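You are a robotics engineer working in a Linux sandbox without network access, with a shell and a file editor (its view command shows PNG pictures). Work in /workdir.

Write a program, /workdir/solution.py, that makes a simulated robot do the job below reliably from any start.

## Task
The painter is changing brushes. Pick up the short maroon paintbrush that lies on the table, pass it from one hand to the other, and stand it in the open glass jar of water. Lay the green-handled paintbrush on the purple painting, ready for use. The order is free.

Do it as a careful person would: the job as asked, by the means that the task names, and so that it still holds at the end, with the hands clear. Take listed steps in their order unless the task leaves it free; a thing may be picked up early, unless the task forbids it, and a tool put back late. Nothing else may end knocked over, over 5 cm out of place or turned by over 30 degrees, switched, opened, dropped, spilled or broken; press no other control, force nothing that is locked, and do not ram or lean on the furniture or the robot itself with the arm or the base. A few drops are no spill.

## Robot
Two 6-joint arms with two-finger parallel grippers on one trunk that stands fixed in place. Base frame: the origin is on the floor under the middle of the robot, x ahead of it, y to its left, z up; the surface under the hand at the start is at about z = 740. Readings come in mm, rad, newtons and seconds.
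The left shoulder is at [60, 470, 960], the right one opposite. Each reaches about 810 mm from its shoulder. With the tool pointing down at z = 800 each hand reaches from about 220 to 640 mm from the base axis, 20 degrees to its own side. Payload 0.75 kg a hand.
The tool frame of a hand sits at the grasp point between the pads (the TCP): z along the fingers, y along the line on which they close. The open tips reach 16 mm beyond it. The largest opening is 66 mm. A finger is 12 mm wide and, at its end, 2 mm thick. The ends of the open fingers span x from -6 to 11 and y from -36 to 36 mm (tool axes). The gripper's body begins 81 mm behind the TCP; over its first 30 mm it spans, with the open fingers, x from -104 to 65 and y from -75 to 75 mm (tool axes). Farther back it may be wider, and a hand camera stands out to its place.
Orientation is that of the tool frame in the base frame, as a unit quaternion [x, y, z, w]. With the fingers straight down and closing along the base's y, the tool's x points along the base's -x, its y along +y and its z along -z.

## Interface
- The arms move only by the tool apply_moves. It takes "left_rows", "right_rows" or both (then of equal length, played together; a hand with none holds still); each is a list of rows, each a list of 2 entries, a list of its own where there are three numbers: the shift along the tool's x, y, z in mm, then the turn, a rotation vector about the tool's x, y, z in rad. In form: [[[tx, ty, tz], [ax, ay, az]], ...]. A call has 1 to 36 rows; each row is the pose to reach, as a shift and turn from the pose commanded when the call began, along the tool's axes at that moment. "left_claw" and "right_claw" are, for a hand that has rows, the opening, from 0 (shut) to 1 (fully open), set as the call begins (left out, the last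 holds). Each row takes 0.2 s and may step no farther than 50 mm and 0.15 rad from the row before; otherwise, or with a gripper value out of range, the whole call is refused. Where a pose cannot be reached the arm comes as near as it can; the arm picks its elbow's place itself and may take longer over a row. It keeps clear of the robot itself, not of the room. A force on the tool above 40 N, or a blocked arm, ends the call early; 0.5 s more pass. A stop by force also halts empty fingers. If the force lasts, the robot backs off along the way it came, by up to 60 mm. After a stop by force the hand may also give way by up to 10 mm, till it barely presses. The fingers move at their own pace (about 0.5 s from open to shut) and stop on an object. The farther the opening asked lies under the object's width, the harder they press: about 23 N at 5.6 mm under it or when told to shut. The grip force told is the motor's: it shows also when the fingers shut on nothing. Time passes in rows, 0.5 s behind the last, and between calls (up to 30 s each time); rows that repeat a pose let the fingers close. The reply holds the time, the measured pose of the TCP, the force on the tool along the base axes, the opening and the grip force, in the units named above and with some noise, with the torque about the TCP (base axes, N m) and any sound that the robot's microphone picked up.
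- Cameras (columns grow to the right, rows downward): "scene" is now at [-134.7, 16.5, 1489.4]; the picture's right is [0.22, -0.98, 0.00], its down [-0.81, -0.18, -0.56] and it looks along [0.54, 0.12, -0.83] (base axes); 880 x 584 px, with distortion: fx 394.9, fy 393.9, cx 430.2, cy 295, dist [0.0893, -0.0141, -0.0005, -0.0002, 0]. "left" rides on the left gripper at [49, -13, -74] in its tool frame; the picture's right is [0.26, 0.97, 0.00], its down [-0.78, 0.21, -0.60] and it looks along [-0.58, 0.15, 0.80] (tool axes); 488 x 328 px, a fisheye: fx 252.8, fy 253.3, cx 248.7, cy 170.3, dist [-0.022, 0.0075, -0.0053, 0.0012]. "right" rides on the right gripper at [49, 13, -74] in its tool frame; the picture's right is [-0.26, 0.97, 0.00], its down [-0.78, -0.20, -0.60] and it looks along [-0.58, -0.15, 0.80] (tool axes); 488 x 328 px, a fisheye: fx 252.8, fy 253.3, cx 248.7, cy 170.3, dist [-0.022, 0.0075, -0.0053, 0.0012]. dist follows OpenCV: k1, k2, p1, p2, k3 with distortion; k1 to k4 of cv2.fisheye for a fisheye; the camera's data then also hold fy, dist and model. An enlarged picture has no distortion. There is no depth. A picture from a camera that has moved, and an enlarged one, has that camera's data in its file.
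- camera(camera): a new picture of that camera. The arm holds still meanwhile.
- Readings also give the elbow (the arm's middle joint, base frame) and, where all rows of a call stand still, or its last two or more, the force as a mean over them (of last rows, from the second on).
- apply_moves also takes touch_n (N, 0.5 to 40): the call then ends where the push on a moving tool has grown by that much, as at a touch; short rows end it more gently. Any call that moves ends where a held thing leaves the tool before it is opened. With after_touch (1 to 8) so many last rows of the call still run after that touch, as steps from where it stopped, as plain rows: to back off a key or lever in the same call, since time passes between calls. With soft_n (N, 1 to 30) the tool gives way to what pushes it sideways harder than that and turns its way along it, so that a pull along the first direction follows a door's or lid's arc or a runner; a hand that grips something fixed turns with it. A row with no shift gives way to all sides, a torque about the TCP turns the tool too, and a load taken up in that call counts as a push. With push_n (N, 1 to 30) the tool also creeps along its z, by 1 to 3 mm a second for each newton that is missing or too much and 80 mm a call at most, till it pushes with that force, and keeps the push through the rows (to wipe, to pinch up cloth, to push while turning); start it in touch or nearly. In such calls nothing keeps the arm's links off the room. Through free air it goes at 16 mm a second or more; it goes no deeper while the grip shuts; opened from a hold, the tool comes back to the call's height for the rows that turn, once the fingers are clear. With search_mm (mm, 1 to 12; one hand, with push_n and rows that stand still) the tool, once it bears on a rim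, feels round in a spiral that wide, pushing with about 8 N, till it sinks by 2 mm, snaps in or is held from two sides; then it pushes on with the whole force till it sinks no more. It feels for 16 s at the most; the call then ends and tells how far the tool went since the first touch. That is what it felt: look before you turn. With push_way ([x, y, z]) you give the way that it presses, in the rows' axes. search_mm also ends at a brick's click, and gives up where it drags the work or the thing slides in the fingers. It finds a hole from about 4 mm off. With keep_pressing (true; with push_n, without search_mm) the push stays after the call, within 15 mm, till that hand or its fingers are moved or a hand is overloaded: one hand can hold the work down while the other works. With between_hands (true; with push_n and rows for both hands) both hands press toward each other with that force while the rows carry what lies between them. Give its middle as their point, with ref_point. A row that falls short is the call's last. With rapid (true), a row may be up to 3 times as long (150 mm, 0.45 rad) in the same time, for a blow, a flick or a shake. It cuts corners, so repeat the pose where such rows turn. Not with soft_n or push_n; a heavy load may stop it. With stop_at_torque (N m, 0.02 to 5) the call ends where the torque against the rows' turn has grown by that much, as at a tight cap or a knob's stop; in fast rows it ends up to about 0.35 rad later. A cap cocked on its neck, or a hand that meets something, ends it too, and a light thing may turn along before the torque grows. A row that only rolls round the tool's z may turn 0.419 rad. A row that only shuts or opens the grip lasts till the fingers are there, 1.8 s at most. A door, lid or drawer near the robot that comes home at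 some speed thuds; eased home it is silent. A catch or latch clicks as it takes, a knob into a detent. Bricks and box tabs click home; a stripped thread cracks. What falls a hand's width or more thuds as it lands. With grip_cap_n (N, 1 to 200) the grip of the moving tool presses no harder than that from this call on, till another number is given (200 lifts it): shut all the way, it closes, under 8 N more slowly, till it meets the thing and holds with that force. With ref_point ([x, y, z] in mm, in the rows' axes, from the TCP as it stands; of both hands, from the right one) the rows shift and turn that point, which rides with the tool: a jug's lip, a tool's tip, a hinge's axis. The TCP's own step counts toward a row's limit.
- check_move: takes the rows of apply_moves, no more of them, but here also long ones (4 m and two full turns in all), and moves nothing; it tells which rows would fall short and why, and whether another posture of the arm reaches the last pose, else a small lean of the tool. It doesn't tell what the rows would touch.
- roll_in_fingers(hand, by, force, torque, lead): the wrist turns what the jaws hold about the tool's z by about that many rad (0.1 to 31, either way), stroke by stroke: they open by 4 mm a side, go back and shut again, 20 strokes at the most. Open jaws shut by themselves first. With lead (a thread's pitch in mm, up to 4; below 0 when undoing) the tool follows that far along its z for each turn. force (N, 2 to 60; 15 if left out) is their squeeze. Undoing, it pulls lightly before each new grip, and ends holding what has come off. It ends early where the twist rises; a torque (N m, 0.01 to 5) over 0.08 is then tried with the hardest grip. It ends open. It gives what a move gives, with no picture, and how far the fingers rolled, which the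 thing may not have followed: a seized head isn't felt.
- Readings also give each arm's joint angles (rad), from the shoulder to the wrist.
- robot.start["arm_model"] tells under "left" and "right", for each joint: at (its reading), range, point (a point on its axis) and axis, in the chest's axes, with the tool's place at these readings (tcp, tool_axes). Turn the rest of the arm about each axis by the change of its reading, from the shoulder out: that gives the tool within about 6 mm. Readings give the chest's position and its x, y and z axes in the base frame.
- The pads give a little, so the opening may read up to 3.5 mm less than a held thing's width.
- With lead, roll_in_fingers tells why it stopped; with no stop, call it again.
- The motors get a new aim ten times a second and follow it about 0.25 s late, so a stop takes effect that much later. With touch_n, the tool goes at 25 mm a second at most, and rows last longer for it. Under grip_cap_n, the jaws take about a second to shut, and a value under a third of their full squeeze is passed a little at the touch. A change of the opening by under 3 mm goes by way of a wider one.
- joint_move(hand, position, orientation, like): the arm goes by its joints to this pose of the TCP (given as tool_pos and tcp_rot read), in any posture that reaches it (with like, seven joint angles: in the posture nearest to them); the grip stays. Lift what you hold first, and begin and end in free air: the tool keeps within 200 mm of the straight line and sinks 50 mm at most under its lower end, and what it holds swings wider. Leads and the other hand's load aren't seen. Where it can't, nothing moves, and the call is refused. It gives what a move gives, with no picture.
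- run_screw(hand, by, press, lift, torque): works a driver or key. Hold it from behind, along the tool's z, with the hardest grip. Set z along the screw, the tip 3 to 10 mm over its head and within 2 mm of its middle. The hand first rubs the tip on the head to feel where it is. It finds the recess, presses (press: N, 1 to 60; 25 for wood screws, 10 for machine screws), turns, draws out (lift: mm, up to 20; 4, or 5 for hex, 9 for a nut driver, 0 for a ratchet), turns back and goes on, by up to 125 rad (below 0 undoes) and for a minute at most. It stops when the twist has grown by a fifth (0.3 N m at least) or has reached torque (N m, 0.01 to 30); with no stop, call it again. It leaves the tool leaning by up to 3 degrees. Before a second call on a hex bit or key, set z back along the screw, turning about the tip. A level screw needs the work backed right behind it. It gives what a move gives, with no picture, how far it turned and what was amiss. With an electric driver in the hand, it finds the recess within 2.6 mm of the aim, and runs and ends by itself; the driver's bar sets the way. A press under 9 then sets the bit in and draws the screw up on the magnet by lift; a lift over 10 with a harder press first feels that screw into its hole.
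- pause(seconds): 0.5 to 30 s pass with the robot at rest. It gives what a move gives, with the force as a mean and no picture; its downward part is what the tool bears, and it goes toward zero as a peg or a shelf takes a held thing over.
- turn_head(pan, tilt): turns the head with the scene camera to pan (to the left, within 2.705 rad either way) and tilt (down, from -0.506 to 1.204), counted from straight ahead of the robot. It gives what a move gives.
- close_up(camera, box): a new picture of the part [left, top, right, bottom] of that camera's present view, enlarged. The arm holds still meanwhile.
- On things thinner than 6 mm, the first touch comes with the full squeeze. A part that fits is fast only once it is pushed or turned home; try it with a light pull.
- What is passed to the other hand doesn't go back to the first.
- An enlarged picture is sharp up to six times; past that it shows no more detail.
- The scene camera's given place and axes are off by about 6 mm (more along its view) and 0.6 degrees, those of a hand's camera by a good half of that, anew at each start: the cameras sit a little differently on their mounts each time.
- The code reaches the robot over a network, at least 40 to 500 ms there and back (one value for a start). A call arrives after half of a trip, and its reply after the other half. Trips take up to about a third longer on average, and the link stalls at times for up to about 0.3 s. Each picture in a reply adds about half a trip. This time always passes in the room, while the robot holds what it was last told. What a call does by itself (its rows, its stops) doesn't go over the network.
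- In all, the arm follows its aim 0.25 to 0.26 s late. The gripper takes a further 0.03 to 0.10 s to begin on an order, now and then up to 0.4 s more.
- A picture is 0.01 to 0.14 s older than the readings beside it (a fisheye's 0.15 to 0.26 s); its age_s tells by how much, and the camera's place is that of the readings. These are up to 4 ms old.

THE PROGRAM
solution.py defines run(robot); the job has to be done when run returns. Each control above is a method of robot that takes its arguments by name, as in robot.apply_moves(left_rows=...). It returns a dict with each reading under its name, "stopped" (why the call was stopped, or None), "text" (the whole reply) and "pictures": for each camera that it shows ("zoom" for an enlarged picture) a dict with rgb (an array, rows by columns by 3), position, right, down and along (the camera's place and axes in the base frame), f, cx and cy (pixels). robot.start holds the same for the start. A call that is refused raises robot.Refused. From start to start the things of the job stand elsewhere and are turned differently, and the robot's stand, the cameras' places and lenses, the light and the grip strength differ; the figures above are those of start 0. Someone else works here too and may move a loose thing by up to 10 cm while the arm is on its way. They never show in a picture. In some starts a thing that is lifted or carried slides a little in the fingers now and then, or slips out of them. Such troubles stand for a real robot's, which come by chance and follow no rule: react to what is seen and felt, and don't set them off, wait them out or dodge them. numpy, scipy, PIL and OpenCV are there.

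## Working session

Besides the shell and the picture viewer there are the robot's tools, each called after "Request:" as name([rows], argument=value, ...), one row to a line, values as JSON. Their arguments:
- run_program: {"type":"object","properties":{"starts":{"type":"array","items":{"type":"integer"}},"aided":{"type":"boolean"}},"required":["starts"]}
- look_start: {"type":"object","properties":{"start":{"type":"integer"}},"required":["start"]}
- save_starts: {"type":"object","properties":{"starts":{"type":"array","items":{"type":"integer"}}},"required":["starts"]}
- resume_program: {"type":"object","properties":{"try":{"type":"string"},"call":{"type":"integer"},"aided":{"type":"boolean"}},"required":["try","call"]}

Start 0 reads:
time: 0.0
left_tool_pos: [417.9, 320.4, 1011.7]
left_tcp_rot: [0.001, 1.0, 0.001, -0.005]
left_force: [-0.4, 0.0, 0.2]
left_torque: [-0.02, -0.04, 0.01]
left_grip_width: 66.0
left_grasp_force: 0.1
left_joint angles: [0.394, 0.112, 0.0, 1.593, 0.002, 1.449, 0.393]
left_elbow: [146.1, 433.9, 1251.9]
right_tool_pos: [351.4, -41.0, 985.3]
right_tcp_rot: [0.0, 1.0, -0.006, -0.004]
right_force: [-0.4, -0.4, 0.2]
right_torque: [0.08, -0.04, -0.04]
right_grip_width: 66.0
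right_grasp_force: 0.1
right_joint angles: [0.974, 0.618, 0.0, 0.904, 0.0, 1.635, 0.972]
right_elbow: [185.0, -286.0, 1169.9]
chest position: [0.1, 0.1, 960.2]
chest axes: [[1.0, -0.0004, 0.0], [0.0004, 1.0, 0.0], [0.0, 0.0, 1.0]]
head pan, tilt: [0.223, 0.979]
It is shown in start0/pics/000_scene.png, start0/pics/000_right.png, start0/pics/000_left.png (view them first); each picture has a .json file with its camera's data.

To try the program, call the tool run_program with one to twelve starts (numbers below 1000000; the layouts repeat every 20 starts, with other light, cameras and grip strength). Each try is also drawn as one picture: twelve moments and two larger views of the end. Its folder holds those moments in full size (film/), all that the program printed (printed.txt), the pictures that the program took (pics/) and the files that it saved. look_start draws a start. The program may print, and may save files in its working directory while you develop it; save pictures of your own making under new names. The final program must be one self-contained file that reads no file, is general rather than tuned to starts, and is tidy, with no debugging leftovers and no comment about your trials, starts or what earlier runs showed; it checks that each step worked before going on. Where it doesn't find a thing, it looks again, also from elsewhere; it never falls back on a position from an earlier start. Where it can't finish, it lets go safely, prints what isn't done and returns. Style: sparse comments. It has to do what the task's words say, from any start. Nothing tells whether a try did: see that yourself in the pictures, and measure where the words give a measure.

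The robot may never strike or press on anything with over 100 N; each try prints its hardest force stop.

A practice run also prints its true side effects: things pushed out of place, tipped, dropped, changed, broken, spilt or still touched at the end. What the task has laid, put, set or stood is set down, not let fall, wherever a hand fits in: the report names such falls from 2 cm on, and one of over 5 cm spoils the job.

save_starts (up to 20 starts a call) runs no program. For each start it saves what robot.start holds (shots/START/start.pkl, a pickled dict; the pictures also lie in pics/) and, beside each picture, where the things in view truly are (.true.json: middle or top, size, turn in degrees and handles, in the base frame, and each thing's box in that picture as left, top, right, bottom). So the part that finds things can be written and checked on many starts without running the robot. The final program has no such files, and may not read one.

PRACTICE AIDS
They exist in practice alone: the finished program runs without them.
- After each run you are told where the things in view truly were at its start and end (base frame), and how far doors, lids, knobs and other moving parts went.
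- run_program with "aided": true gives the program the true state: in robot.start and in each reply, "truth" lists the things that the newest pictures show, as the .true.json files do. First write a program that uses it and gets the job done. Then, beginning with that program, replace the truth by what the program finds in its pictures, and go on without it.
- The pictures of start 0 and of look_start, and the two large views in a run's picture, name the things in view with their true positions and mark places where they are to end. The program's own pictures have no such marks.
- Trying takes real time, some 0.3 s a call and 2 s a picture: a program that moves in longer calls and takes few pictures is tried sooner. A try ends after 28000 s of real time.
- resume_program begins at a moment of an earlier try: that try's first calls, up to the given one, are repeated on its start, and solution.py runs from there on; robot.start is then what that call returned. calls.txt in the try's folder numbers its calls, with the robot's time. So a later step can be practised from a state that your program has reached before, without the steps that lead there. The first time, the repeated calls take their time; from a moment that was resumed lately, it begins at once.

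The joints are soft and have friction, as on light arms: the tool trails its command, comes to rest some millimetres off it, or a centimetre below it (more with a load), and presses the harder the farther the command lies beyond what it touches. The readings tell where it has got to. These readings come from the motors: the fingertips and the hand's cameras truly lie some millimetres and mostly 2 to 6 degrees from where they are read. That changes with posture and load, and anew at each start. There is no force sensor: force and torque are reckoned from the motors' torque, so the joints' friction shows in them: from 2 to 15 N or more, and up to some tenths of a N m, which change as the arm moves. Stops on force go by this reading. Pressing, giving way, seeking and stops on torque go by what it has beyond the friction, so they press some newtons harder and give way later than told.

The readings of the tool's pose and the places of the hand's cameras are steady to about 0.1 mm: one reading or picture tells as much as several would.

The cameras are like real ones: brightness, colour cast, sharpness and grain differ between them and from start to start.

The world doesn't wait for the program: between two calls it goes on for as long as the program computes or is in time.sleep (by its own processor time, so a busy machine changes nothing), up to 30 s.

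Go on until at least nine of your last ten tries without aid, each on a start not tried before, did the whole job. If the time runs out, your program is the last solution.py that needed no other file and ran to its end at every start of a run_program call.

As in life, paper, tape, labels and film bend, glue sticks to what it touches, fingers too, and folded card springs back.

```bash
cd /workdir; ls -laR . | head -50; for f in start0/pics/*.json; do echo $f; cat $f; echo; done; nproc; free -g; python3 -c "import cv2, scipy, numpy; print(cv2.__version__, scipy.__version__, numpy.__version__)"; pip list 2>/dev/null
```

```text
.:
total 16
drwxr-xr-x  4 agent agent 4096 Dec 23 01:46 .
drwxr-xr-x 22 root  root  4096 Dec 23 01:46 ..
drwxr-xr-x  2 agent agent 4096 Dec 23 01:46 pics
drwxr-xr-x  3 agent agent 4096 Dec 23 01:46 start0

./pics:
total 8
drwxr-xr-x 2 agent agent 4096 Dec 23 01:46 .
drwxr-xr-x 4 agent agent 4096 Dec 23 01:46 ..

./start0:
total 12
drwxr-xr-x 3 agent agent 4096 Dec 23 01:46 .
drwxr-xr-x 4 agent agent 4096 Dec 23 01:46 ..
drwxr-xr-x 2 agent agent 4096 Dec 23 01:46 pics

./start0/pics:
total 1252
drwxr-xr-x 2 agent agent   4096 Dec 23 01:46 .
drwxr-xr-x 3 agent agent   4096 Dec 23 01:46 ..
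-rw-r--r-- 1 agent agent    272 Jan  1  1970 000_left.json
-rw-r--r-- 1 agent agent 267446 Jan  1  1970 000_left.png
-rw-r--r-- 1 agent agent    273 Jan  1  1970 000_right.json
-rw-r--r-- 1 agent agent 256229 Jan  1  1970 000_right.png
-rw-r--r-- 1 agent agent    276 Jan  1  1970 000_scene.json
-rw-r--r-- 1 agent agent 730068 Jan  1  1970 000_scene.png
start0/pics/000_left.json
{"position": [369.0, 306.0, 1085.9], "right": [-0.2548, 0.9669, 0.0056], "down": [0.7825, 0.2027, 0.5887], "along": [0.5682, 0.1544, -0.8083], "f": 252.8, "cx": 248.7, "cy": 170.3, "fy": 253.3, "dist": [-0.022, 0.0075, -0.0053, 0.0012], "model": "fisheye", "age_s": 0.226}
start0/pics/000_right.json
{"position": [303.8, -28.1, 1059.6], "right": [0.2553, 0.9668, -0.0144], "down": [0.7803, -0.1972, 0.5935], "along": [0.571, -0.1627, -0.8047], "f": 252.8, "cx": 248.7, "cy": 170.3, "fy": 253.3, "dist": [-0.022, 0.0075, -0.0053, 0.0012], "model": "fisheye", "age_s": 0.186}
start0/pics/000_scene.json
{"position": [-134.7, 16.5, 1489.4], "right": [0.2214, -0.9752, 0.0], "down": [-0.8097, -0.1838, -0.5573], "along": [0.5434, 0.1234, -0.8303], "f": 394.9, "cx": 430.2, "cy": 295.0, "fy": 393.9, "dist": [0.0893, -0.0141, -0.0005, -0.0002, 0], "model": "radial", "age_s": 0.073}
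2
               total        used        free      shared  buff/cache   available
Mem:               3           0           3           0           0           3
Swap:              0           0           0
4.12.0 1.16.1 2.3.5
```

View /workdir/start0/pics/000_scene.png

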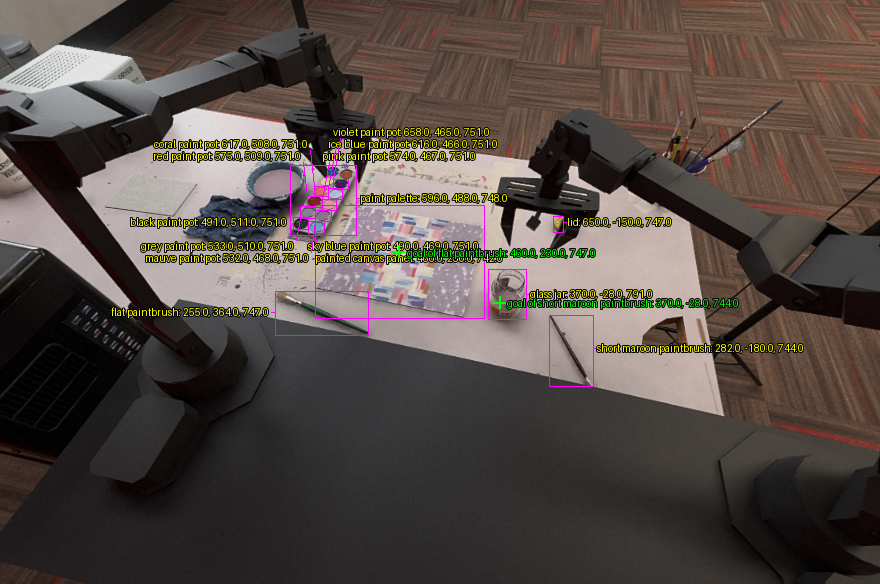

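View /workdir/start0/pics/000_right.png

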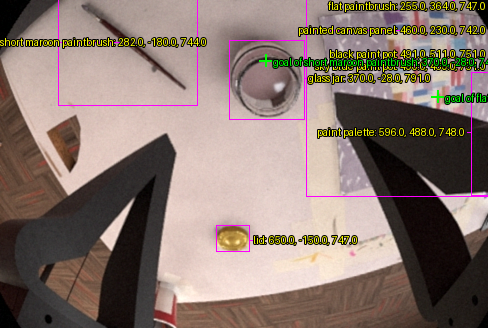

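View /workdir/start0/pics/000_left.png

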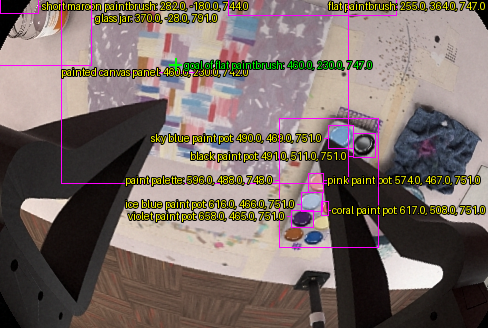

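Request:
save_starts(starts=[0,1,2,3,4,5,6,7,8,9,10,11,12,13,14,15,16,17,18,19])

```text
shots/0: start.pkl, pics/000_scene.true.json, pics/000_right.true.json, pics/000_left.true.json
shots/1: start.pkl, pics/000_scene.true.json, pics/000_right.true.json, pics/000_left.true.json
shots/2: start.pkl, pics/000_scene.true.json, pics/000_right.true.json, pics/000_left.true.json
shots/3: start.pkl, pics/000_scene.true.json, pics/000_right.true.json, pics/000_left.true.json
shots/4: start.pkl, pics/000_scene.true.json, pics/000_right.true.json, pics/000_left.true.json
shots/5: start.pkl, pics/000_scene.true.json, pics/000_right.true.json, pics/000_left.true.json
shots/6: start.pkl, pics/000_scene.true.json, pics/000_right.true.json, pics/000_left.true.json
shots/7: start.pkl, pics/000_scene.true.json, pics/000_right.true.json, pics/000_left.true.json
shots/8: start.pkl, pics/000_scene.true.json, pics/000_right.true.json, pics/000_left.true.json
shots/9: start.pkl, pics/000_scene.true.json, pics/000_right.true.json, pics/000_left.true.json
shots/10: start.pkl, pics/000_scene.true.json, pics/000_right.true.json, pics/000_left.true.json
shots/11: start.pkl, pics/000_scene.true.json, pics/000_right.true.json, pics/000_left.true.json
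shots/12: start.pkl, pics/000_scene.true.json, pics/000_right.true.json, pics/000_left.true.json
shots/13: start.pkl, pics/000_scene.true.json, pics/000_right.true.json, pics/000_left.true.json
shots/14: start.pkl, pics/000_scene.true.json, pics/000_right.true.json, pics/000_left.true.json
shots/15: start.pkl, pics/000_scene.true.json, pics/000_right.true.json, pics/000_left.true.json
shots/16: start.pkl, pics/000_scene.true.json, pics/000_right.true.json, pics/000_left.true.json
shots/17: start.pkl, pics/000_scene.true.json, pics/000_right.true.json, pics/000_left.true.json
shots/18: start.pkl, pics/000_scene.true.json, pics/000_right.true.json, pics/000_left.true.json
shots/19: start.pkl, pics/000_scene.true.json, pics/000_right.true.json, pics/000_left.true.json
```

```bash
cd /workdir; ls shots/0 shots/0/pics; cat shots/0/pics/000_scene.true.json; echo; python3 -c "
import pickle
d=pickle.load(open('shots/0/start.pkl','rb'))
for k,v in d.items():
    if k=='pictures':
        for c,p in v.items(): print(c,{a:(b if a!='rgb' else b.shape) for a,b in p.items()})
    else: print(k,repr(v))
"
```

```text
shots/0:
pics
start.pkl

shots/0/pics:
000_left.json
000_left.png
000_left.true.json
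000_right.json
000_right.png
000_right.true.json
000_scene.json
000_scene.png
000_scene.true.json
{"time_s": 0.0, "things": [{"name": "short maroon paintbrush", "centre": [282.0, -180.0, 744.0], "size": [200.0, 9.0, 9.0], "yaw": -150.0, "tilt": 1, "foot_top_z": [738.0, 751.0], "box": [549, 315, 593, 386]}, {"name": "brush jar", "top": [370.0, -28.0, 744.0], "size": [49.0, 49.0], "yaw": -165.0}, {"name": "flat paintbrush", "centre": [255.0, 364.0, 747.0], "size": [240.0, 22.0, 14.0], "yaw": 77.0, "tilt": 0, "foot_top_z": [739.0, 755.0], "box": [275, 291, 368, 335]}, {"name": "painted canvas panel", "centre": [460.0, 230.0, 742.0], "size": [283.0, 349.0, 4.0], "yaw": 180.0, "tilt": 0, "foot_top_z": [740.0, 744.0], "box": [315, 205, 484, 318]}, {"name": "glass jar", "centre": [370.0, -28.0, 791.0], "size": [72.0, 72.0, 103.0], "yaw": -165.0, "tilt": 0, "foot_top_z": [740.0, 843.0], "box": [488, 269, 526, 319]}, {"name": "sky blue paint pot", "centre": [490.0, 469.0, 751.0], "size": [38.0, 38.0, 15.0], "yaw": 116.0, "tilt": 0, "foot_top_z": [743.0, 759.0], "box": [308, 221, 324, 233]}, {"name": "mauve paint pot", "centre": [532.0, 468.0, 751.0], "size": [38.0, 38.0, 15.0], "yaw": 5.0, "tilt": 0, "foot_top_z": [743.0, 759.0], "box": [315, 210, 331, 221]}, {"name": "black paint pot", "centre": [491.0, 511.0, 751.0], "size": [38.0, 38.0, 15.0], "yaw": 5.0, "tilt": 0, "foot_top_z": [743.0, 759.0], "box": [293, 217, 308, 229]}, {"name": "pink paint pot", "centre": [574.0, 467.0, 751.0], "size": [38.0, 38.0, 15.0], "yaw": -32.0, "tilt": 0, "foot_top_z": [743.0, 759.0], "box": [322, 199, 336, 210]}, {"name": "grey paint pot", "centre": [533.0, 510.0, 751.0], "size": [38.0, 38.0, 15.0], "yaw": -32.0, "tilt": 0, "foot_top_z": [743.0, 759.0], "box": [300, 206, 315, 218]}, {"name": "paint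 palette", "centre": [596.0, 488.0, 748.0], "size": [256.0, 89.0, 14.0], "yaw": 179.0, "tilt": 0, "foot_top_z": [742.0, 755.0], "box": [290, 165, 356, 235]}, {"name": "red paint pot", "centre": [575.0, 509.0, 751.0], "size": [38.0, 38.0, 15.0], "yaw": -69.0, "tilt": 0, "foot_top_z": [743.0, 759.0], "box": [307, 196, 322, 207]}, {"name": "ice blue paint pot", "centre": [616.0, 466.0, 751.0], "size": [38.0, 38.0, 15.0], "yaw": 116.0, "tilt": 0, "foot_top_z": [743.0, 759.0], "box": [328, 188, 342, 199]}, {"name": "coral paint pot", "centre": [617.0, 508.0, 751.0], "size": [38.0, 38.0, 15.0], "yaw": 5.0, "tilt": 0, "foot_top_z": [743.0, 759.0], "box": [314, 186, 328, 196]}, {"name": "violet paint pot", "centre": [658.0, 465.0, 751.0], "size": [38.0, 38.0, 15.0], "yaw": 42.0, "tilt": 0, "foot_top_z": [743.0, 759.0], "box": [333, 179, 348, 189]}, {"name": "lid", "centre": [650.0, -150.0, 747.0], "size": [61.0, 61.0, 14.0], "yaw": 180.0, "tilt": 0, "foot_top_z": [740.0, 754.0], "box": [553, 216, 563, 232]}]}
stopped None
text 'time: 0.0\nleft_tool_pos: [417.9, 320.4, 1011.7]\nleft_tcp_rot: [0.001, 1.0, 0.001, -0.005]\nleft_force: [-0.4, 0.0, 0.2]\nleft_torque: [-0.02, -0.04, 0.01]\nleft_grip_width: 66.0\nleft_grasp_force: 0.1\nleft_joint angles: [0.394, 0.112, 0.0, 1.593, 0.002, 1.449, 0.393]\nleft_elbow: [146.1, 433.9, 1251.9]\nright_tool_pos: [351.4, -41.0, 985.3]\nright_tcp_rot: [0.0, 1.0, -0.006, -0.004]\nright_force: [-0.4, -0.4, 0.2]\nright_torque: [0.08, -0.04, -0.04]\nright_grip_width: 66.0\nright_grasp_force: 0.1\nright_joint angles: [0.974, 0.618, 0.0, 0.904, 0.0, 1.635, 0.972]\nright_elbow: [185.0, -286.0, 1169.9]\nchest position: [0.1, 0.1, 960.2]\nchest axes: [[1.0, -0.0004, 0.0], [0.0004, 1.0, 0.0], [0.0, 0.0, 1.0]]\nhead pan, tilt: [0.223, 0.979]'
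time 0.0
left_tool_pos [417.9, 320.4, 1011.7]
left_tcp_rot [0.001, 1.0, 0.001, -0.005]
left_force [-0.4, 0.0, 0.2]
left_torque [-0.02, -0.04, 0.01]
left_grip_width 66.0
left_grasp_force 0.1
left_joint angles [0.394, 0.112, 0.0, 1.593, 0.002, 1.449, 0.393]
left_elbow [146.1, 433.9, 1251.9]
right_tool_pos [351.4, -41.0, 985.3]
right_tcp_rot [0.0, 1.0, -0.006, -0.004]
right_force [-0.4, -0.4, 0.2]
right_torque [0.08, -0.04, -0.04]
right_grip_width 66.0
right_grasp_force 0.1
right_joint angles [0.974, 0.618, 0.0, 0.904, 0.0, 1.635, 0.972]
right_elbow [185.0, -286.0, 1169.9]
chest position [0.1, 0.1, 960.2]
chest axes [[1.0, -0.0004, 0.0], [0.0004, 1.0, 0.0], [0.0, 0.0, 1.0]]
head pan, tilt [0.223, 0.979]
scene {'position': array([-134.7,   16.5, 1489.4]), 'right': array([ 0.2214, -0.9752,  0.    ]), 'down': array([-0.8097, -0.1838, -0.5573]), 'along': array([ 0.5434,  0.1234, -0.8303]), 'f': 394.9, 'cx': 430.2, 'cy': 295.0, 'fy': 393.9, 'dist': array([ 0.0893, -0.0141, -0.0005, -0.0002,  0.    ]), 'model': 'radial', 'age_s': 0.073, 'rgb': (584, 880, 3)}
right {'position': array([ 303.8,  -28.1, 1059.6]), 'right': array([ 0.2553,  0.9668, -0.0144]), 'down': array([ 0.7803, -0.1972,  0.5935]), 'along': array([ 0.571 , -0.1627, -0.8047]), 'f': 252.8, 'cx': 248.7, 'cy': 170.3, 'fy': 253.3, 'dist': array([-0.022 ,  0.0075, -0.0053,  0.0012]), 'model': 'fisheye', 'age_s': 0.186, 'rgb': (328, 488, 3)}
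left {'position': array([ 369. ,  306. , 1085.9]), 'right': array([-0.2548,  0.9669,  0.0056]), 'down': array([0.7825, 0.2027, 0.5887]), 'along': array([ 0.5682,  0.1544, -0.8083]), 'f': 252.8, 'cx': 248.7, 'cy': 170.3, 'fy': 253.3, 'dist': array([-0.022 ,  0.0075, -0.0053,  0.0012]), 'model': 'fisheye', 'age_s': 0.226, 'rgb': (328, 488, 3)}
arm_model {'left': {'at': [0.39462, 0.11118, 0.0, 1.59401, 0.00192, 1.44775, 0.3927], 'range': [[-3.05433, 3.05433], [-1.81514, 1.22173], [0.0, 0.0], [0.03491, 3.10669], [-3.05433, 3.05433], [-1.8326, 2.19911], [-3.05433, 3.05433]], 'point': [[60.0, 470.0, -48.0], [60.0, 470.0, 0.0], [60.0, 470.0, 0.0], [145.3, 434.4, 291.5], [328.3, 358.2, 264.8], [419.8, 320.1, 251.4], [418.6, 320.4, 146.6]], 'axis': [[0.0, 0.0, -1.0], [0.3845, 0.9231, 0.0], [0.0, 0.0, 0.0], [0.3845, 0.9231, 0.0], [-0.9148, 0.3811, 0.1339], [0.3843, 0.9232, -0.0019], [0.0112, -0.0026, 0.9999]], 'slides': [False, False, False, False, False, False, False], 'tcp': [417.6, 320.6, 51.6], 'tool_axes': [[-0.9999, 0.001, 0.0104], [0.001, 1.0, 0.0026], [-0.0104, 0.0026, -0.9999]]}, 'right': {'at': [0.97459, 0.6175, 0.0, 0.90391, -0.00087, 1.6352, 0.97285], 'range': [[-3.05433, 3.05433], [-1.81514, 1.22173], [0.0, 0.0], [0.03491, 3.10669], [-3.05433, 3.05433], [-1.8326, 2.19911], [-3.05433, 3.05433]], 'point': [[60.0, -470.0, -48.1], [60.0, -470.0, 0.0], [60.0, -470.0, 0.0], [184.8, -286.1, 210.1], [296.9, -120.8, 220.0], [353.0, -38.2, 224.9], [352.2, -39.5, 120.2]], 'axis': [[0.0, 0.0, 1.0], [-0.8275, 0.5615, 0.0], [0.0, 0.0, 0.0], [-0.8275, 0.5615, 0.0], [0.5608, 0.8265, 0.0494], [-0.8275, 0.5615, -0.0008], [-0.0077, -0.0129, -0.9999]], 'slides': [False, False, False, False, False, False, False], 'tcp': [351.5, -40.7, 25.2], 'tool_axes': [[-1.0, -0.0009, 0.007], [-0.0009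, 0.9999, -0.0129], [-0.007, -0.0129, -0.9999]]}}
```

```bash
cd /workdir; cat > /tmp/sum.py <<'E'
import json,pickle,sys
import numpy as np
for s in range(20):
    T={}
    for c in ['left','right','scene']:
        for t in json.load(open(f'shots/{s}/pics/000_{c}.true.json'))['things']: T[t['name']]=t
    d=pickle.load(open(f'shots/{s}/start.pkl','rb'))
    print(s, 'L',d['left_tool_pos'],'R',d['right_tool_pos'],d['head pan, tilt'],d['pictures']['scene']['position'],d['pictures']['scene']['f'],d['pictures']['left']['f'],d['chest position'])
    for n in T:
        if 'pot' in n: continue
        t=T[n]
        print('    ',n,t.get('centre',t.get('top')),t['size'],t['yaw'],t.get('foot_top_z'))
E
python3 /tmp/sum.py
python3 -c "
import pickle,cv2,numpy as np
for k in range(0,20,4):
    ims=[pickle.load(open(f'shots/{s}/start.pkl','rb'))['pictures']['scene']['rgb'] for s in range(k,k+4)]
    cv2.imwrite(f'/tmp/m{k}.png',np.vstack([np.hstack(ims[:2]),np.hstack(ims[2:])])[...,::-1])
"
```

```text
0 L [417.9, 320.4, 1011.7] R [351.4, -41.0, 985.3] [0.223, 0.979] [-134.7   16.5 1489.4] 394.9 252.8 [0.1, 0.1, 960.2]
     short maroon paintbrush [282.0, -180.0, 744.0] [200.0, 9.0, 9.0] -150.0 [738.0, 751.0]
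     brush jar [370.0, -28.0, 744.0] [49.0, 49.0] -165.0 None
     flat paintbrush [255.0, 364.0, 747.0] [240.0, 22.0, 14.0] 77.0 [739.0, 755.0]
     painted canvas panel [460.0, 230.0, 742.0] [283.0, 349.0, 4.0] 180.0 [740.0, 744.0]
     glass jar [370.0, -28.0, 791.0] [72.0, 72.0, 103.0] -165.0 [740.0, 843.0]
     paint palette [596.0, 488.0, 748.0] [256.0, 89.0, 14.0] 179.0 [742.0, 755.0]
     lid [650.0, -150.0, 747.0] [61.0, 61.0, 14.0] 180.0 [740.0, 754.0]
1 L [386.1, 294.6, 991.6] R [289.9, -5.3, 1042.4] [0.464, 0.997] [-141.7   32.9 1488.2] 394.0 252.8 [-0.1, -0.2, 960.0]
     short maroon paintbrush [484.0, -141.0, 744.0] [200.0, 9.0, 9.0] -128.0 [738.0, 751.0]
     brush jar [344.0, -83.0, 744.0] [49.0, 49.0] 89.0 None
     flat paintbrush [328.0, 511.0, 747.0] [240.0, 22.0, 14.0] 4.0 [739.0, 755.0]
     painted canvas panel [460.0, 230.0, 742.0] [283.0, 349.0, 4.0] 180.0 [740.0, 744.0]
     glass jar [344.0, -83.0, 791.0] [72.0, 72.0, 103.0] 89.0 [740.0, 843.0]
     paint palette [596.0, 488.0, 748.0] [256.0, 89.0, 14.0] 179.0 [742.0, 755.0]
2 L [445.7, 375.1, 1023.1] R [349.6, -53.5, 959.5] [0.061, 0.988] [-133.5    4.5 1488.8] 394.5 252.8 [-0.1, -0.0, 960.0]
     short maroon paintbrush [448.0, -269.0, 744.0] [200.0, 9.0, 9.0] -136.0 [738.0, 751.0]
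     brush jar [521.0, -51.0, 744.0] [49.0, 49.0] -65.0 None
     flat paintbrush [357.0, 589.0, 747.0] [240.0, 22.0, 14.0] 69.0 [739.0, 755.0]
     painted canvas panel [560.0, 230.0, 742.0] [283.0, 349.0, 4.0] -180.0 [740.0, 744.0]
     glass jar [521.0, -51.0, 791.0] [72.0, 72.0, 103.0] -65.0 [740.0, 843.0]
     paint palette [696.0, 488.0, 748.0] [256.0, 89.0, 14.0] 179.0 [742.0, 755.0]Traceback (most recent call last):
  File "/tmp/sum.py", line 12, in <module>
    print('    ',n,t.get('centre',t.get('top')),t['size'],t['yaw'],t.get('foot_top_z'))
                                                ~^^^^^^^^
KeyError: 'size'
```

View /tmp/m0.png

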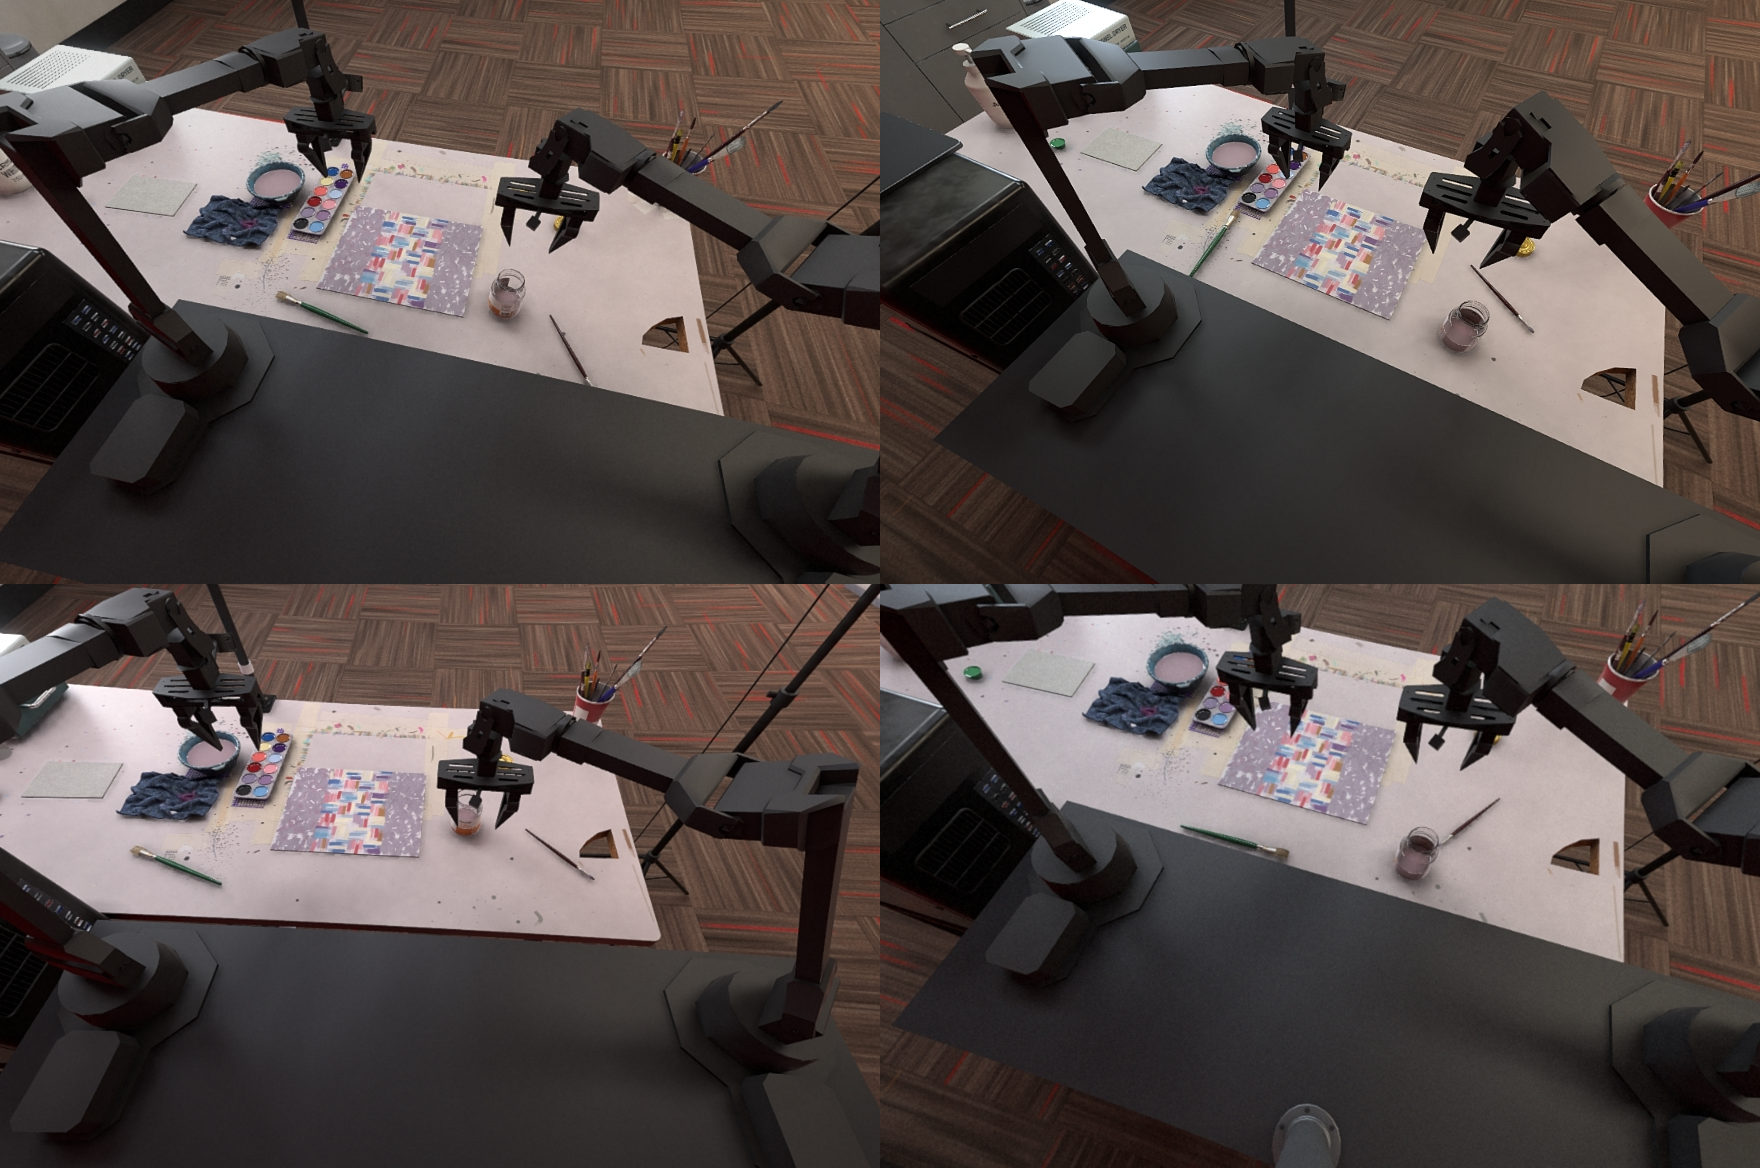

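```bash
cd /workdir; cat > /tmp/sum.py <<'E'
import json,pickle,sys
import numpy as np
names=set()
for s in range(20):
    T={}
    for c in ['left','right','scene']:
        for t in json.load(open(f'shots/{s}/pics/000_{c}.true.json'))['things']: T[t['name']]=t
    d=pickle.load(open(f'shots/{s}/start.pkl','rb'))
    o=f"{s} L{np.round(d['left_tool_pos']).astype(int)} R{np.round(d['right_tool_pos']).astype(int)} {d['head pan, tilt']} f{d['pictures']['scene']['f']} {d['pictures']['left']['f']}"
    for n,k in [('short maroon paintbrush','M'),('glass jar','J'),('flat paintbrush','G'),('painted canvas panel','P')]:
        t=T.get(n)
        o+=f" {k}{np.array(t['centre']).astype(int)} {t['yaw']:.0f}" if t else f' {k} none'
        if t: names.add((n,tuple(t['size'])))
    for n in T:
        if 'size' not in T[n]: names.add((n,str(T[n])))
        else: names.add((n,tuple(T[n]['size'])))
    print(o)
for n in sorted(names,key=str): print(n)
E
python3 /tmp/sum.py
```

```text
0 L[ 418  320 1012] R[351 -41 985] [0.223, 0.979] f394.9 252.8 M[ 282 -180  744] -150 J[370 -28 791] -165 G[255 364 747] 77 P[460 230 742] 180
1 L[386 295 992] R[ 290   -5 1042] [0.464, 0.997] f394.0 252.8 M[ 484 -141  744] -128 J[344 -83 791] 89 G[328 511 747] 4 P[460 230 742] 180
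2 L[ 446  375 1023] R[350 -54 960] [0.061, 0.988] f394.5 252.8 M[ 448 -269  744] -136 J[521 -51 791] -65 G[357 589 747] 69 P[560 230 742] -180
3 L[365 251 964] R[351 -36 994] [0.318, 1.103] f409.8 252.8 M[ 441 -150  744] 147 J[301 -56 791] 94 G[241 309 747] -89 P[510 230 742] 180
4 L[ 400  329 1047] R[ 349  -58 1011] [0.23, 0.925] f439.0 252.8 M[ 596 -261  744] -39 J[474  28 791] -12 G[269 325 747] -95 P[460 280 742] 180
5 L[ 354  224 1048] R[ 347  -69 1030] [0.309, 0.918] f451.4 252.8 M[ 539 -219  744] -139 J[475 -25 791] 128 G[360 457 747] -14 P[510 230 742] 180
6 L[385 432 983] R[287  30 928] [0.51, 1.004] f362.4 252.8 M[ 348 -153  744] -147 J[318 -23 791] 1 G[295 552 747] 99 P[460 230 742] -180
7 L[ 345  237 1031] R[ 401 -118  961] [0.171, 1.031] f367.2 252.8 M[ 311 -128  744] -147 J[557 -21 791] 25 G[287 146 747] -115 P[510 230 742] 180
8 L[ 325  141 1019] R[ 393 -144  971] [0.211, 0.988] f418.5 252.8 M[ 659 -322  744] -77 J[476  -8 791] -141 G[365 238 747] -81 P[610 230 742] -180
9 L[409 266 958] R[ 341  -96 1024] [0.155, 1.073] f413.2 252.8 M[ 496 -154  744] -162 J[364 -11 791] -124 G[309 341 747] -90 P[510 230 742] -180
10 L[448 333 992] R[ 290   -7 1056] [0.335, 1.0] f447.9 252.8 M[ 463 -203  744] 151 J[346 -67 791] -11 G[282 503 747] 96 P[510 230 742] 180
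11 L[407 243 957] R[ 346 -691  975] [0.166, 1.038] f452.6 252.8 M[ 650 -218  744] 1 J[513 -31 791] 4 G[312 223 747] -94 P[510 230 742] 180
12 L[ 361  211 1002] R[ 333 -120 1016] [0.314, 0.742] f420.5 252.8 M[ 474 -141  744] 162 J[529 -43 791] -75 G[315 265 747] -93 P[510 230 742] 180
13 L[ 353   34 1010] R[ 428 -372  993] [-0.419, 0.798] f328.8 252.8 M[ 289 -414  744] -130 J[ 305 -266  791] -116 G[ 298 -790  864] 159 P[ 523 -127  742] 135
14 L[445 289 978] R[284 -56 930] [0.065, 0.944] f410.5 252.8 M[ 386 -158  744] -155 J[348  -6 791] 90 G[322 263 747] -80 P[510 230 742] -180
15 L[452 257 975] R[ 339 -100  971] [0.227, 0.853] f393.9 252.8 M[ 358 -129  744] -161 J[520 -51 791] -165 G[287 280 747] -112 P[510 230 742] 180
16 L[ 445  351 1050] R[ 344  -84 1003] [0.295, 1.103] f425.5 252.8 M[ 449 -168  744] -10 J[349 -68 791] 130 G[230 290 747] -70 P[460 280 742] 180
17 L[ 470  371 1012] R[287 -38 929] [0.415, 1.077] f448.4 252.8 M[ 310 -122  744] 147 J[463 -41 791] -93 G[256 373 747] 105 P[460 230 742] 180
18 L[ 448  295 1019] R[ 354 -680  962] [0.068, 0.815] f317.8 252.8 M[ 536 -229  744] -21 J none G[306 373 747] -79 P[510 230 742] 180
19 L[ 359  267 1022] R[348 -66 989] [0.054, 0.97] f390.7 252.8 M[444 -95 744] 169 J[495  -3 791] -90 G[248 336 747] -86 P[510 230 742] 180
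('black paint pot', (38.0, 38.0, 15.0))
('brown paint pot', (38.0, 38.0, 15.0))
('brush jar', (49.0, 49.0))
('coral paint pot', (38.0, 38.0, 15.0))
('cream paint pot', (38.0, 38.0, 15.0))
('flat paintbrush', (240.0, 22.0, 14.0))
('flat paintbrush', (270.0, 24.0, 14.0))
('glass jar', (72.0, 72.0, 103.0))
('grey paint pot', (38.0, 38.0, 15.0))
('ice blue paint pot', (38.0, 38.0, 15.0))
('lid', (61.0, 61.0, 14.0))
('mauve paint pot', (38.0, 38.0, 15.0))
('paint palette', (256.0, 89.0, 14.0))
('paint rag', "{'name': 'paint rag', 'centre': [467.0, 680.0, 749.0], 'corners': [[400.0, 583.0, 754.0], [539.0, 584.0, 750.0], [536.0, 772.0, 743.0], [400.0, 780.0, 748.0]], 'top_z': 761.0, 'own_corners': [[536.0, 772.0, 743.0], [401.0, 778.0, 755.0], [400.0, 583.0, 754.0], [539.0, 584.0, 750.0]], 'lies_open': 0.63, 'box': [294, 161, 380, 213]}")
('paint rag', "{'name': 'paint rag', 'centre': [567.0, 680.0, 749.0], 'corners': [[500.0, 583.0, 754.0], [639.0, 584.0, 750.0], [636.0, 772.0, 743.0], [500.0, 780.0, 748.0]], 'top_z': 761.0, 'own_corners': [[636.0, 772.0, 743.0], [501.0, 778.0, 755.0], [500.0, 583.0, 754.0], [639.0, 584.0, 750.0]], 'lies_open': 0.63, 'box': [115, 186, 223, 237]}")
('painted canvas panel', (283.0, 349.0, 4.0))
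('pink paint pot', (38.0, 38.0, 15.0))
('red paint pot', (38.0, 38.0, 15.0))
('rinse bowl', (151.0, 135.0, 48.0))
('round paintbrush', (185.0, 7.0, 7.0))
('short maroon paintbrush', (200.0, 9.0, 9.0))
('sky blue paint pot', (38.0, 38.0, 15.0))
('violet paint pot', (38.0, 38.0, 15.0))
```

View /tmp/m4.png

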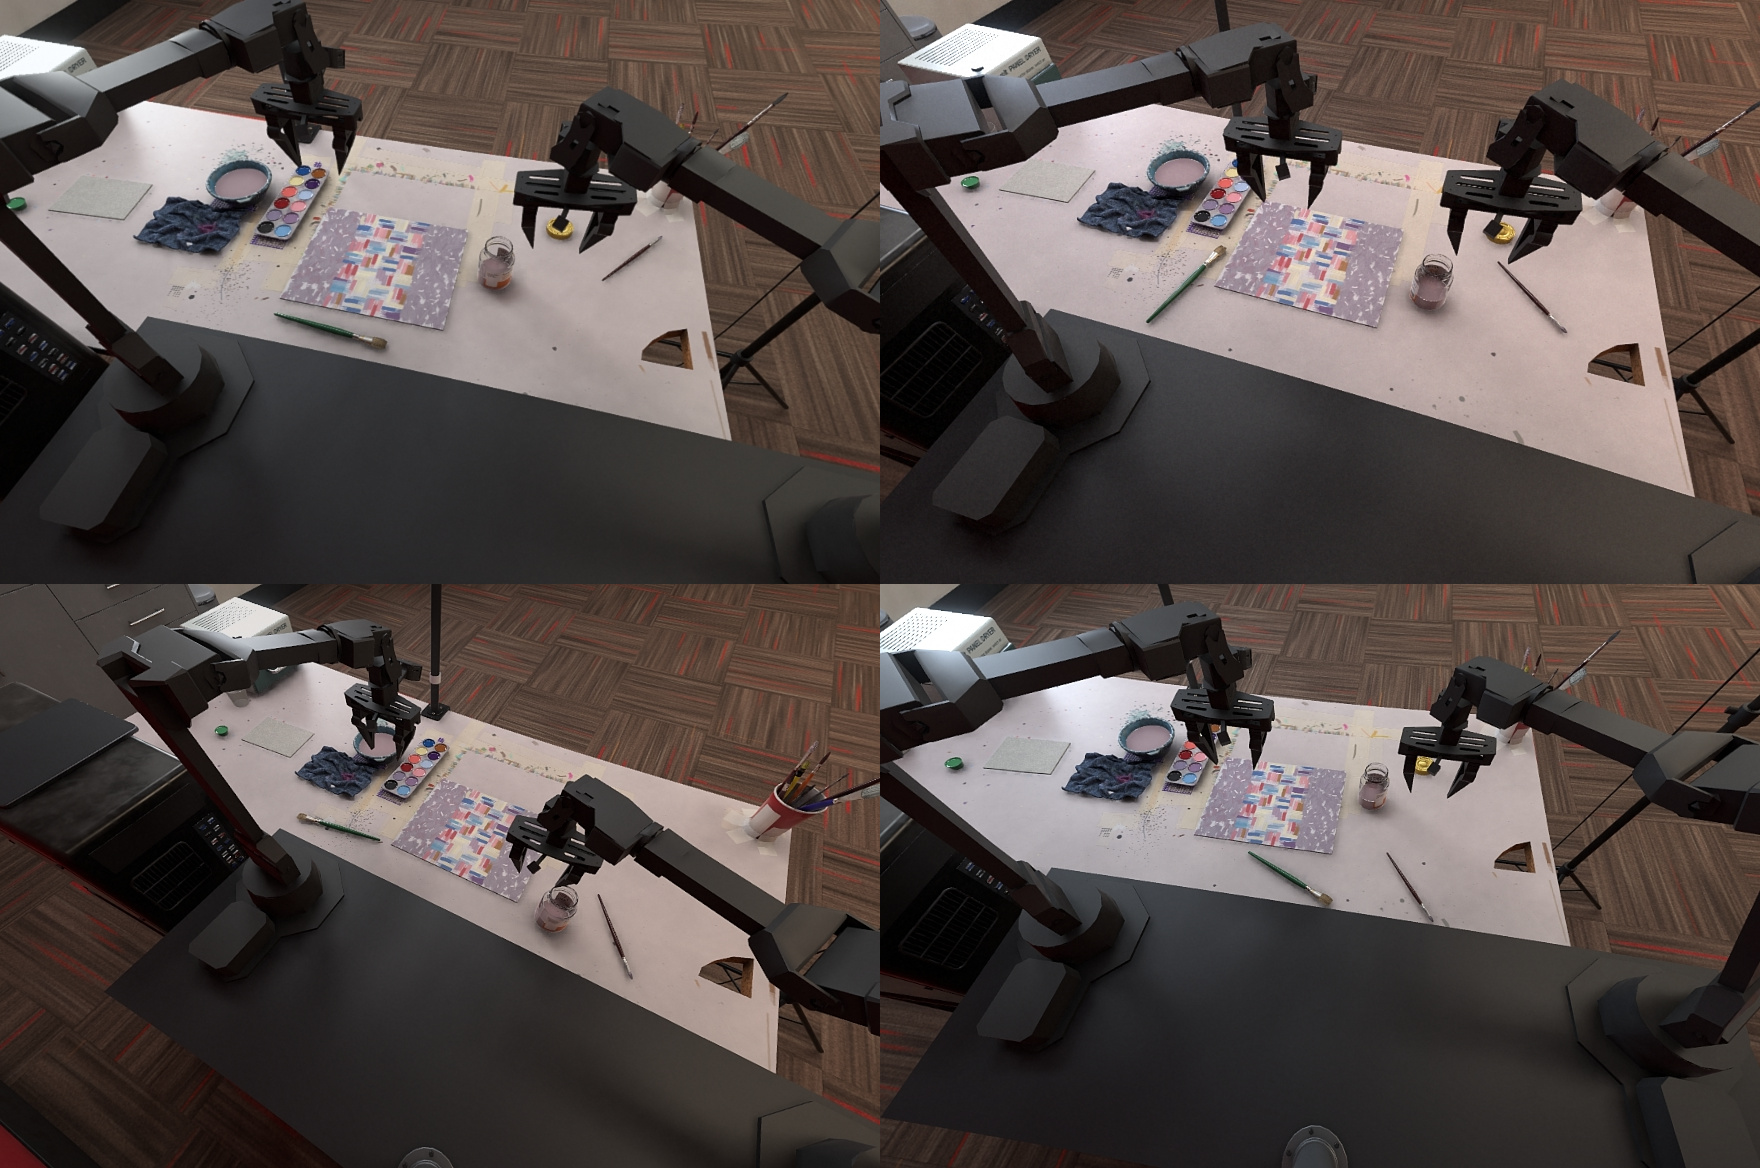

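```bash
cd /workdir; python3 -c "
import pickle,cv2,numpy as np,json
ims=[pickle.load(open(f'shots/{s}/start.pkl','rb'))['pictures']['scene']['rgb'] for s in [8,11,13,18]]
cv2.imwrite(f'/tmp/m.png',np.vstack([np.hstack(ims[:2]),np.hstack(ims[2:])])[...,::-1])
for s in (13,18):
  for c in ['left','right','scene']:
    for t in json.load(open(f'shots/{s}/pics/000_{c}.true.json'))['things']:
        if 'pot' not in t['name']: print(s,c,t)
"
```

```text
13 left {'name': 'short maroon paintbrush', 'centre': [289.0, -414.0, 744.0], 'size': [200.0, 9.0, 9.0], 'yaw': -130.0, 'tilt': 1, 'foot_top_z': [738.0, 751.0], 'box': [23, 17, 31, 25]}
13 left {'name': 'brush jar', 'top': [305.0, -266.0, 744.0], 'size': [49.0, 49.0], 'yaw': -116.0}
13 left {'name': 'flat paintbrush', 'centre': [613.0, 241.0, 747.0], 'size': [240.0, 22.0, 14.0], 'yaw': 29.0, 'tilt': 0, 'foot_top_z': [739.0, 755.0], 'box': [304, 164, 320, 247]}
13 left {'name': 'painted canvas panel', 'centre': [523.0, -127.0, 742.0], 'size': [283.0, 349.0, 4.0], 'yaw': 135.0, 'tilt': 0, 'foot_top_z': [740.0, 744.0], 'box': [22, -29, 250, 225]}
13 left {'name': 'glass jar', 'centre': [305.0, -266.0, 791.0], 'size': [72.0, 72.0, 103.0], 'yaw': -116.0, 'tilt': 0, 'foot_top_z': [740.0, 843.0], 'box': [-13, -69, 107, 51]}
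13 left {'name': 'lid', 'centre': [389.0, -530.0, 747.0], 'size': [61.0, 61.0, 14.0], 'yaw': 135.0, 'tilt': 0, 'foot_top_z': [740.0, 754.0]}
13 left {'name': 'flat paintbrush', 'centre': [344.0, -778.0, 832.0], 'size': [185.0, 15.0, 11.0], 'yaw': 56.0, 'tilt': 109, 'foot_top_z': [743.0, 922.0]}
13 left {'name': 'flat paintbrush', 'centre': [370.0, -791.0, 853.0], 'size': [222.0, 13.0, 8.0], 'yaw': -1.0, 'tilt': 95, 'foot_top_z': [743.0, 963.0]}
13 left {'name': 'round paintbrush', 'centre': [322.0, -774.0, 834.0], 'size': [185.0, 7.0, 7.0], 'yaw': 109.0, 'tilt': 99, 'foot_top_z': [743.0, 925.0]}
13 left {'name': 'flat paintbrush', 'centre': [298.0, -790.0, 864.0], 'size': [270.0, 24.0, 14.0], 'yaw': 159.0, 'tilt': 85, 'foot_top_z': [739.0, 988.0]}
13 right {'name': 'short maroon paintbrush', 'centre': [289.0, -414.0, 744.0], 'size': [200.0, 9.0, 9.0], 'yaw': -130.0, 'tilt': 1, 'foot_top_z': [738.0, 751.0], 'box': [108, -67, 273, 11]}
13 right {'name': 'brush jar', 'top': [305.0, -266.0, 744.0], 'size': [49.0, 49.0], 'yaw': -116.0}
13 right {'name': 'flat paintbrush', 'centre': [613.0, 241.0, 747.0], 'size': [240.0, 22.0, 14.0], 'yaw': 29.0, 'tilt': 0, 'foot_top_z': [739.0, 755.0]}
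13 right {'name': 'painted canvas panel', 'centre': [523.0, -127.0, 742.0], 'size': [283.0, 349.0, 4.0], 'yaw': 135.0, 'tilt': 0, 'foot_top_z': [740.0, 744.0], 'box': [275, -80, 515, 146]}
13 right {'name': 'glass jar', 'centre': [305.0, -266.0, 791.0], 'size': [72.0, 72.0, 103.0], 'yaw': -116.0, 'tilt': 0, 'foot_top_z': [740.0, 843.0], 'box': [280, -108, 402, -7]}
13 right {'name': 'lid', 'centre': [389.0, -530.0, 747.0], 'size': [61.0, 61.0, 14.0], 'yaw': 135.0, 'tilt': 0, 'foot_top_z': [740.0, 754.0], 'box': [116, 39, 164, 88]}
13 right {'name': 'flat paintbrush', 'centre': [344.0, -778.0, 832.0], 'size': [185.0, 15.0, 11.0], 'yaw': 56.0, 'tilt': 109, 'foot_top_z': [743.0, 922.0], 'box': [-30, 121, -5, 154]}
13 right {'name': 'flat paintbrush', 'centre': [370.0, -791.0, 853.0], 'size': [222.0, 13.0, 8.0], 'yaw': -1.0, 'tilt': 95, 'foot_top_z': [743.0, 963.0], 'box': [-31, 136, -3, 184]}
13 right {'name': 'round paintbrush', 'centre': [322.0, -774.0, 834.0], 'size': [185.0, 7.0, 7.0], 'yaw': 109.0, 'tilt': 99, 'foot_top_z': [743.0, 925.0], 'box': [-28, 107, -11, 119]}
13 right {'name': 'flat paintbrush', 'centre': [298.0, -790.0, 864.0], 'size': [270.0, 24.0, 14.0], 'yaw': 159.0, 'tilt': 85, 'foot_top_z': [739.0, 988.0], 'box': [-27, 95, -12, 113]}
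13 scene {'name': 'short maroon paintbrush', 'centre': [289.0, -414.0, 744.0], 'size': [200.0, 9.0, 9.0], 'yaw': -130.0, 'tilt': 1, 'foot_top_z': [738.0, 751.0], 'box': [457, 340, 529, 358]}
13 scene {'name': 'brush jar', 'top': [305.0, -266.0, 744.0], 'size': [49.0, 49.0], 'yaw': -116.0}
13 scene {'name': 'flat paintbrush', 'centre': [613.0, 241.0, 747.0], 'size': [240.0, 22.0, 14.0], 'yaw': 29.0, 'tilt': 0, 'foot_top_z': [739.0, 755.0], 'box': [203, 318, 256, 363]}
13 scene {'name': 'painted canvas panel', 'centre': [523.0, -127.0, 742.0], 'size': [283.0, 349.0, 4.0], 'yaw': 135.0, 'tilt': 0, 'foot_top_z': [740.0, 744.0], 'box': [289, 278, 440, 382]}
13 scene {'name': 'glass jar', 'centre': [305.0, -266.0, 791.0], 'size': [72.0, 72.0, 103.0], 'yaw': -116.0, 'tilt': 0, 'foot_top_z': [740.0, 843.0], 'box': [428, 332, 456, 374]}
13 scene {'name': 'lid', 'centre': [389.0, -530.0, 747.0], 'size': [61.0, 61.0, 14.0], 'yaw': 135.0, 'tilt': 0, 'foot_top_z': [740.0, 754.0], 'box': [498, 303, 518, 320]}
13 scene {'name': 'flat paintbrush', 'centre': [344.0, -778.0, 832.0], 'size': [185.0, 15.0, 11.0], 'yaw': 56.0, 'tilt': 109, 'foot_top_z': [743.0, 922.0], 'box': [591, 253, 596, 276]}
13 scene {'name': 'flat paintbrush', 'centre': [370.0, -791.0, 853.0], 'size': [222.0, 13.0, 8.0], 'yaw': -1.0, 'tilt': 95, 'foot_top_z': [743.0, 963.0], 'box': [591, 235, 602, 272]}
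13 scene {'name': 'round paintbrush', 'centre': [322.0, -774.0, 834.0], 'size': [185.0, 7.0, 7.0], 'yaw': 109.0, 'tilt': 99, 'foot_top_z': [743.0, 925.0], 'box': [599, 262, 607, 279]}
13 scene {'name': 'flat paintbrush', 'centre': [298.0, -790.0, 864.0], 'size': [270.0, 24.0, 14.0], 'yaw': 159.0, 'tilt': 85, 'foot_top_z': [739.0, 988.0], 'box': [606, 272, 621, 282]}
18 left {'name': 'short maroon paintbrush', 'centre': [536.0, -229.0, 744.0], 'size': [200.0, 9.0, 9.0], 'yaw': -21.0, 'tilt': 1, 'foot_top_z': [738.0, 751.0], 'box': [-25, 101, -18, 119]}
18 left {'name': 'brush jar', 'top': [512.0, -107.0, 744.0], 'size': [49.0, 49.0], 'yaw': -116.0}
18 left {'name': 'flat paintbrush', 'centre': [306.0, 373.0, 747.0], 'size': [240.0, 22.0, 14.0], 'yaw': -79.0, 'tilt': 0, 'foot_top_z': [739.0, 755.0], 'box': [228, -52, 399, -11]}
18 left {'name': 'painted canvas panel', 'centre': [510.0, 230.0, 742.0], 'size': [283.0, 349.0, 4.0], 'yaw': 180.0, 'tilt': 0, 'foot_top_z': [740.0, 744.0], 'box': [45, -50, 341, 174]}
18 left {'name': 'paint palette', 'centre': [646.0, 488.0, 748.0], 'size': [256.0, 89.0, 14.0], 'yaw': 179.0, 'tilt': 0, 'foot_top_z': [742.0, 755.0], 'box': [272, 114, 366, 231]}
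18 right {'name': 'short maroon paintbrush', 'centre': [536.0, -229.0, 744.0], 'size': [200.0, 9.0, 9.0], 'yaw': -21.0, 'tilt': 1, 'foot_top_z': [738.0, 751.0], 'box': [498, 77, 527, 131]}
18 right {'name': 'brush jar', 'top': [512.0, -107.0, 744.0], 'size': [49.0, 49.0], 'yaw': -116.0}
18 right {'name': 'flat paintbrush', 'centre': [306.0, 373.0, 747.0], 'size': [240.0, 22.0, 14.0], 'yaw': -79.0, 'tilt': 0, 'foot_top_z': [739.0, 755.0]}
18 right {'name': 'painted canvas panel', 'centre': [510.0, 230.0, 742.0], 'size': [283.0, 349.0, 4.0], 'yaw': 180.0, 'tilt': 0, 'foot_top_z': [740.0, 744.0]}
18 right {'name': 'paint palette', 'centre': [646.0, 488.0, 748.0], 'size': [256.0, 89.0, 14.0], 'yaw': 179.0, 'tilt': 0, 'foot_top_z': [742.0, 755.0]}
18 scene {'name': 'short maroon paintbrush', 'centre': [536.0, -229.0, 744.0], 'size': [200.0, 9.0, 9.0], 'yaw': -21.0, 'tilt': 1, 'foot_top_z': [738.0, 751.0], 'box': [517, 295, 535, 341]}
18 scene {'name': 'brush jar', 'top': [512.0, -107.0, 744.0], 'size': [49.0, 49.0], 'yaw': -116.0}
18 scene {'name': 'flat paintbrush', 'centre': [306.0, 373.0, 747.0], 'size': [240.0, 22.0, 14.0], 'yaw': -79.0, 'tilt': 0, 'foot_top_z': [739.0, 755.0], 'box': [260, 361, 355, 376]}
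18 scene {'name': 'painted canvas panel', 'centre': [510.0, 230.0, 742.0], 'size': [283.0, 349.0, 4.0], 'yaw': 180.0, 'tilt': 0, 'foot_top_z': [740.0, 744.0], 'box': [306, 280, 437, 358]}
18 scene {'name': 'paint palette', 'centre': [646.0, 488.0, 748.0], 'size': [256.0, 89.0, 14.0], 'yaw': 179.0, 'tilt': 0, 'foot_top_z': [742.0, 755.0], 'box': [282, 254, 333, 307]}
```

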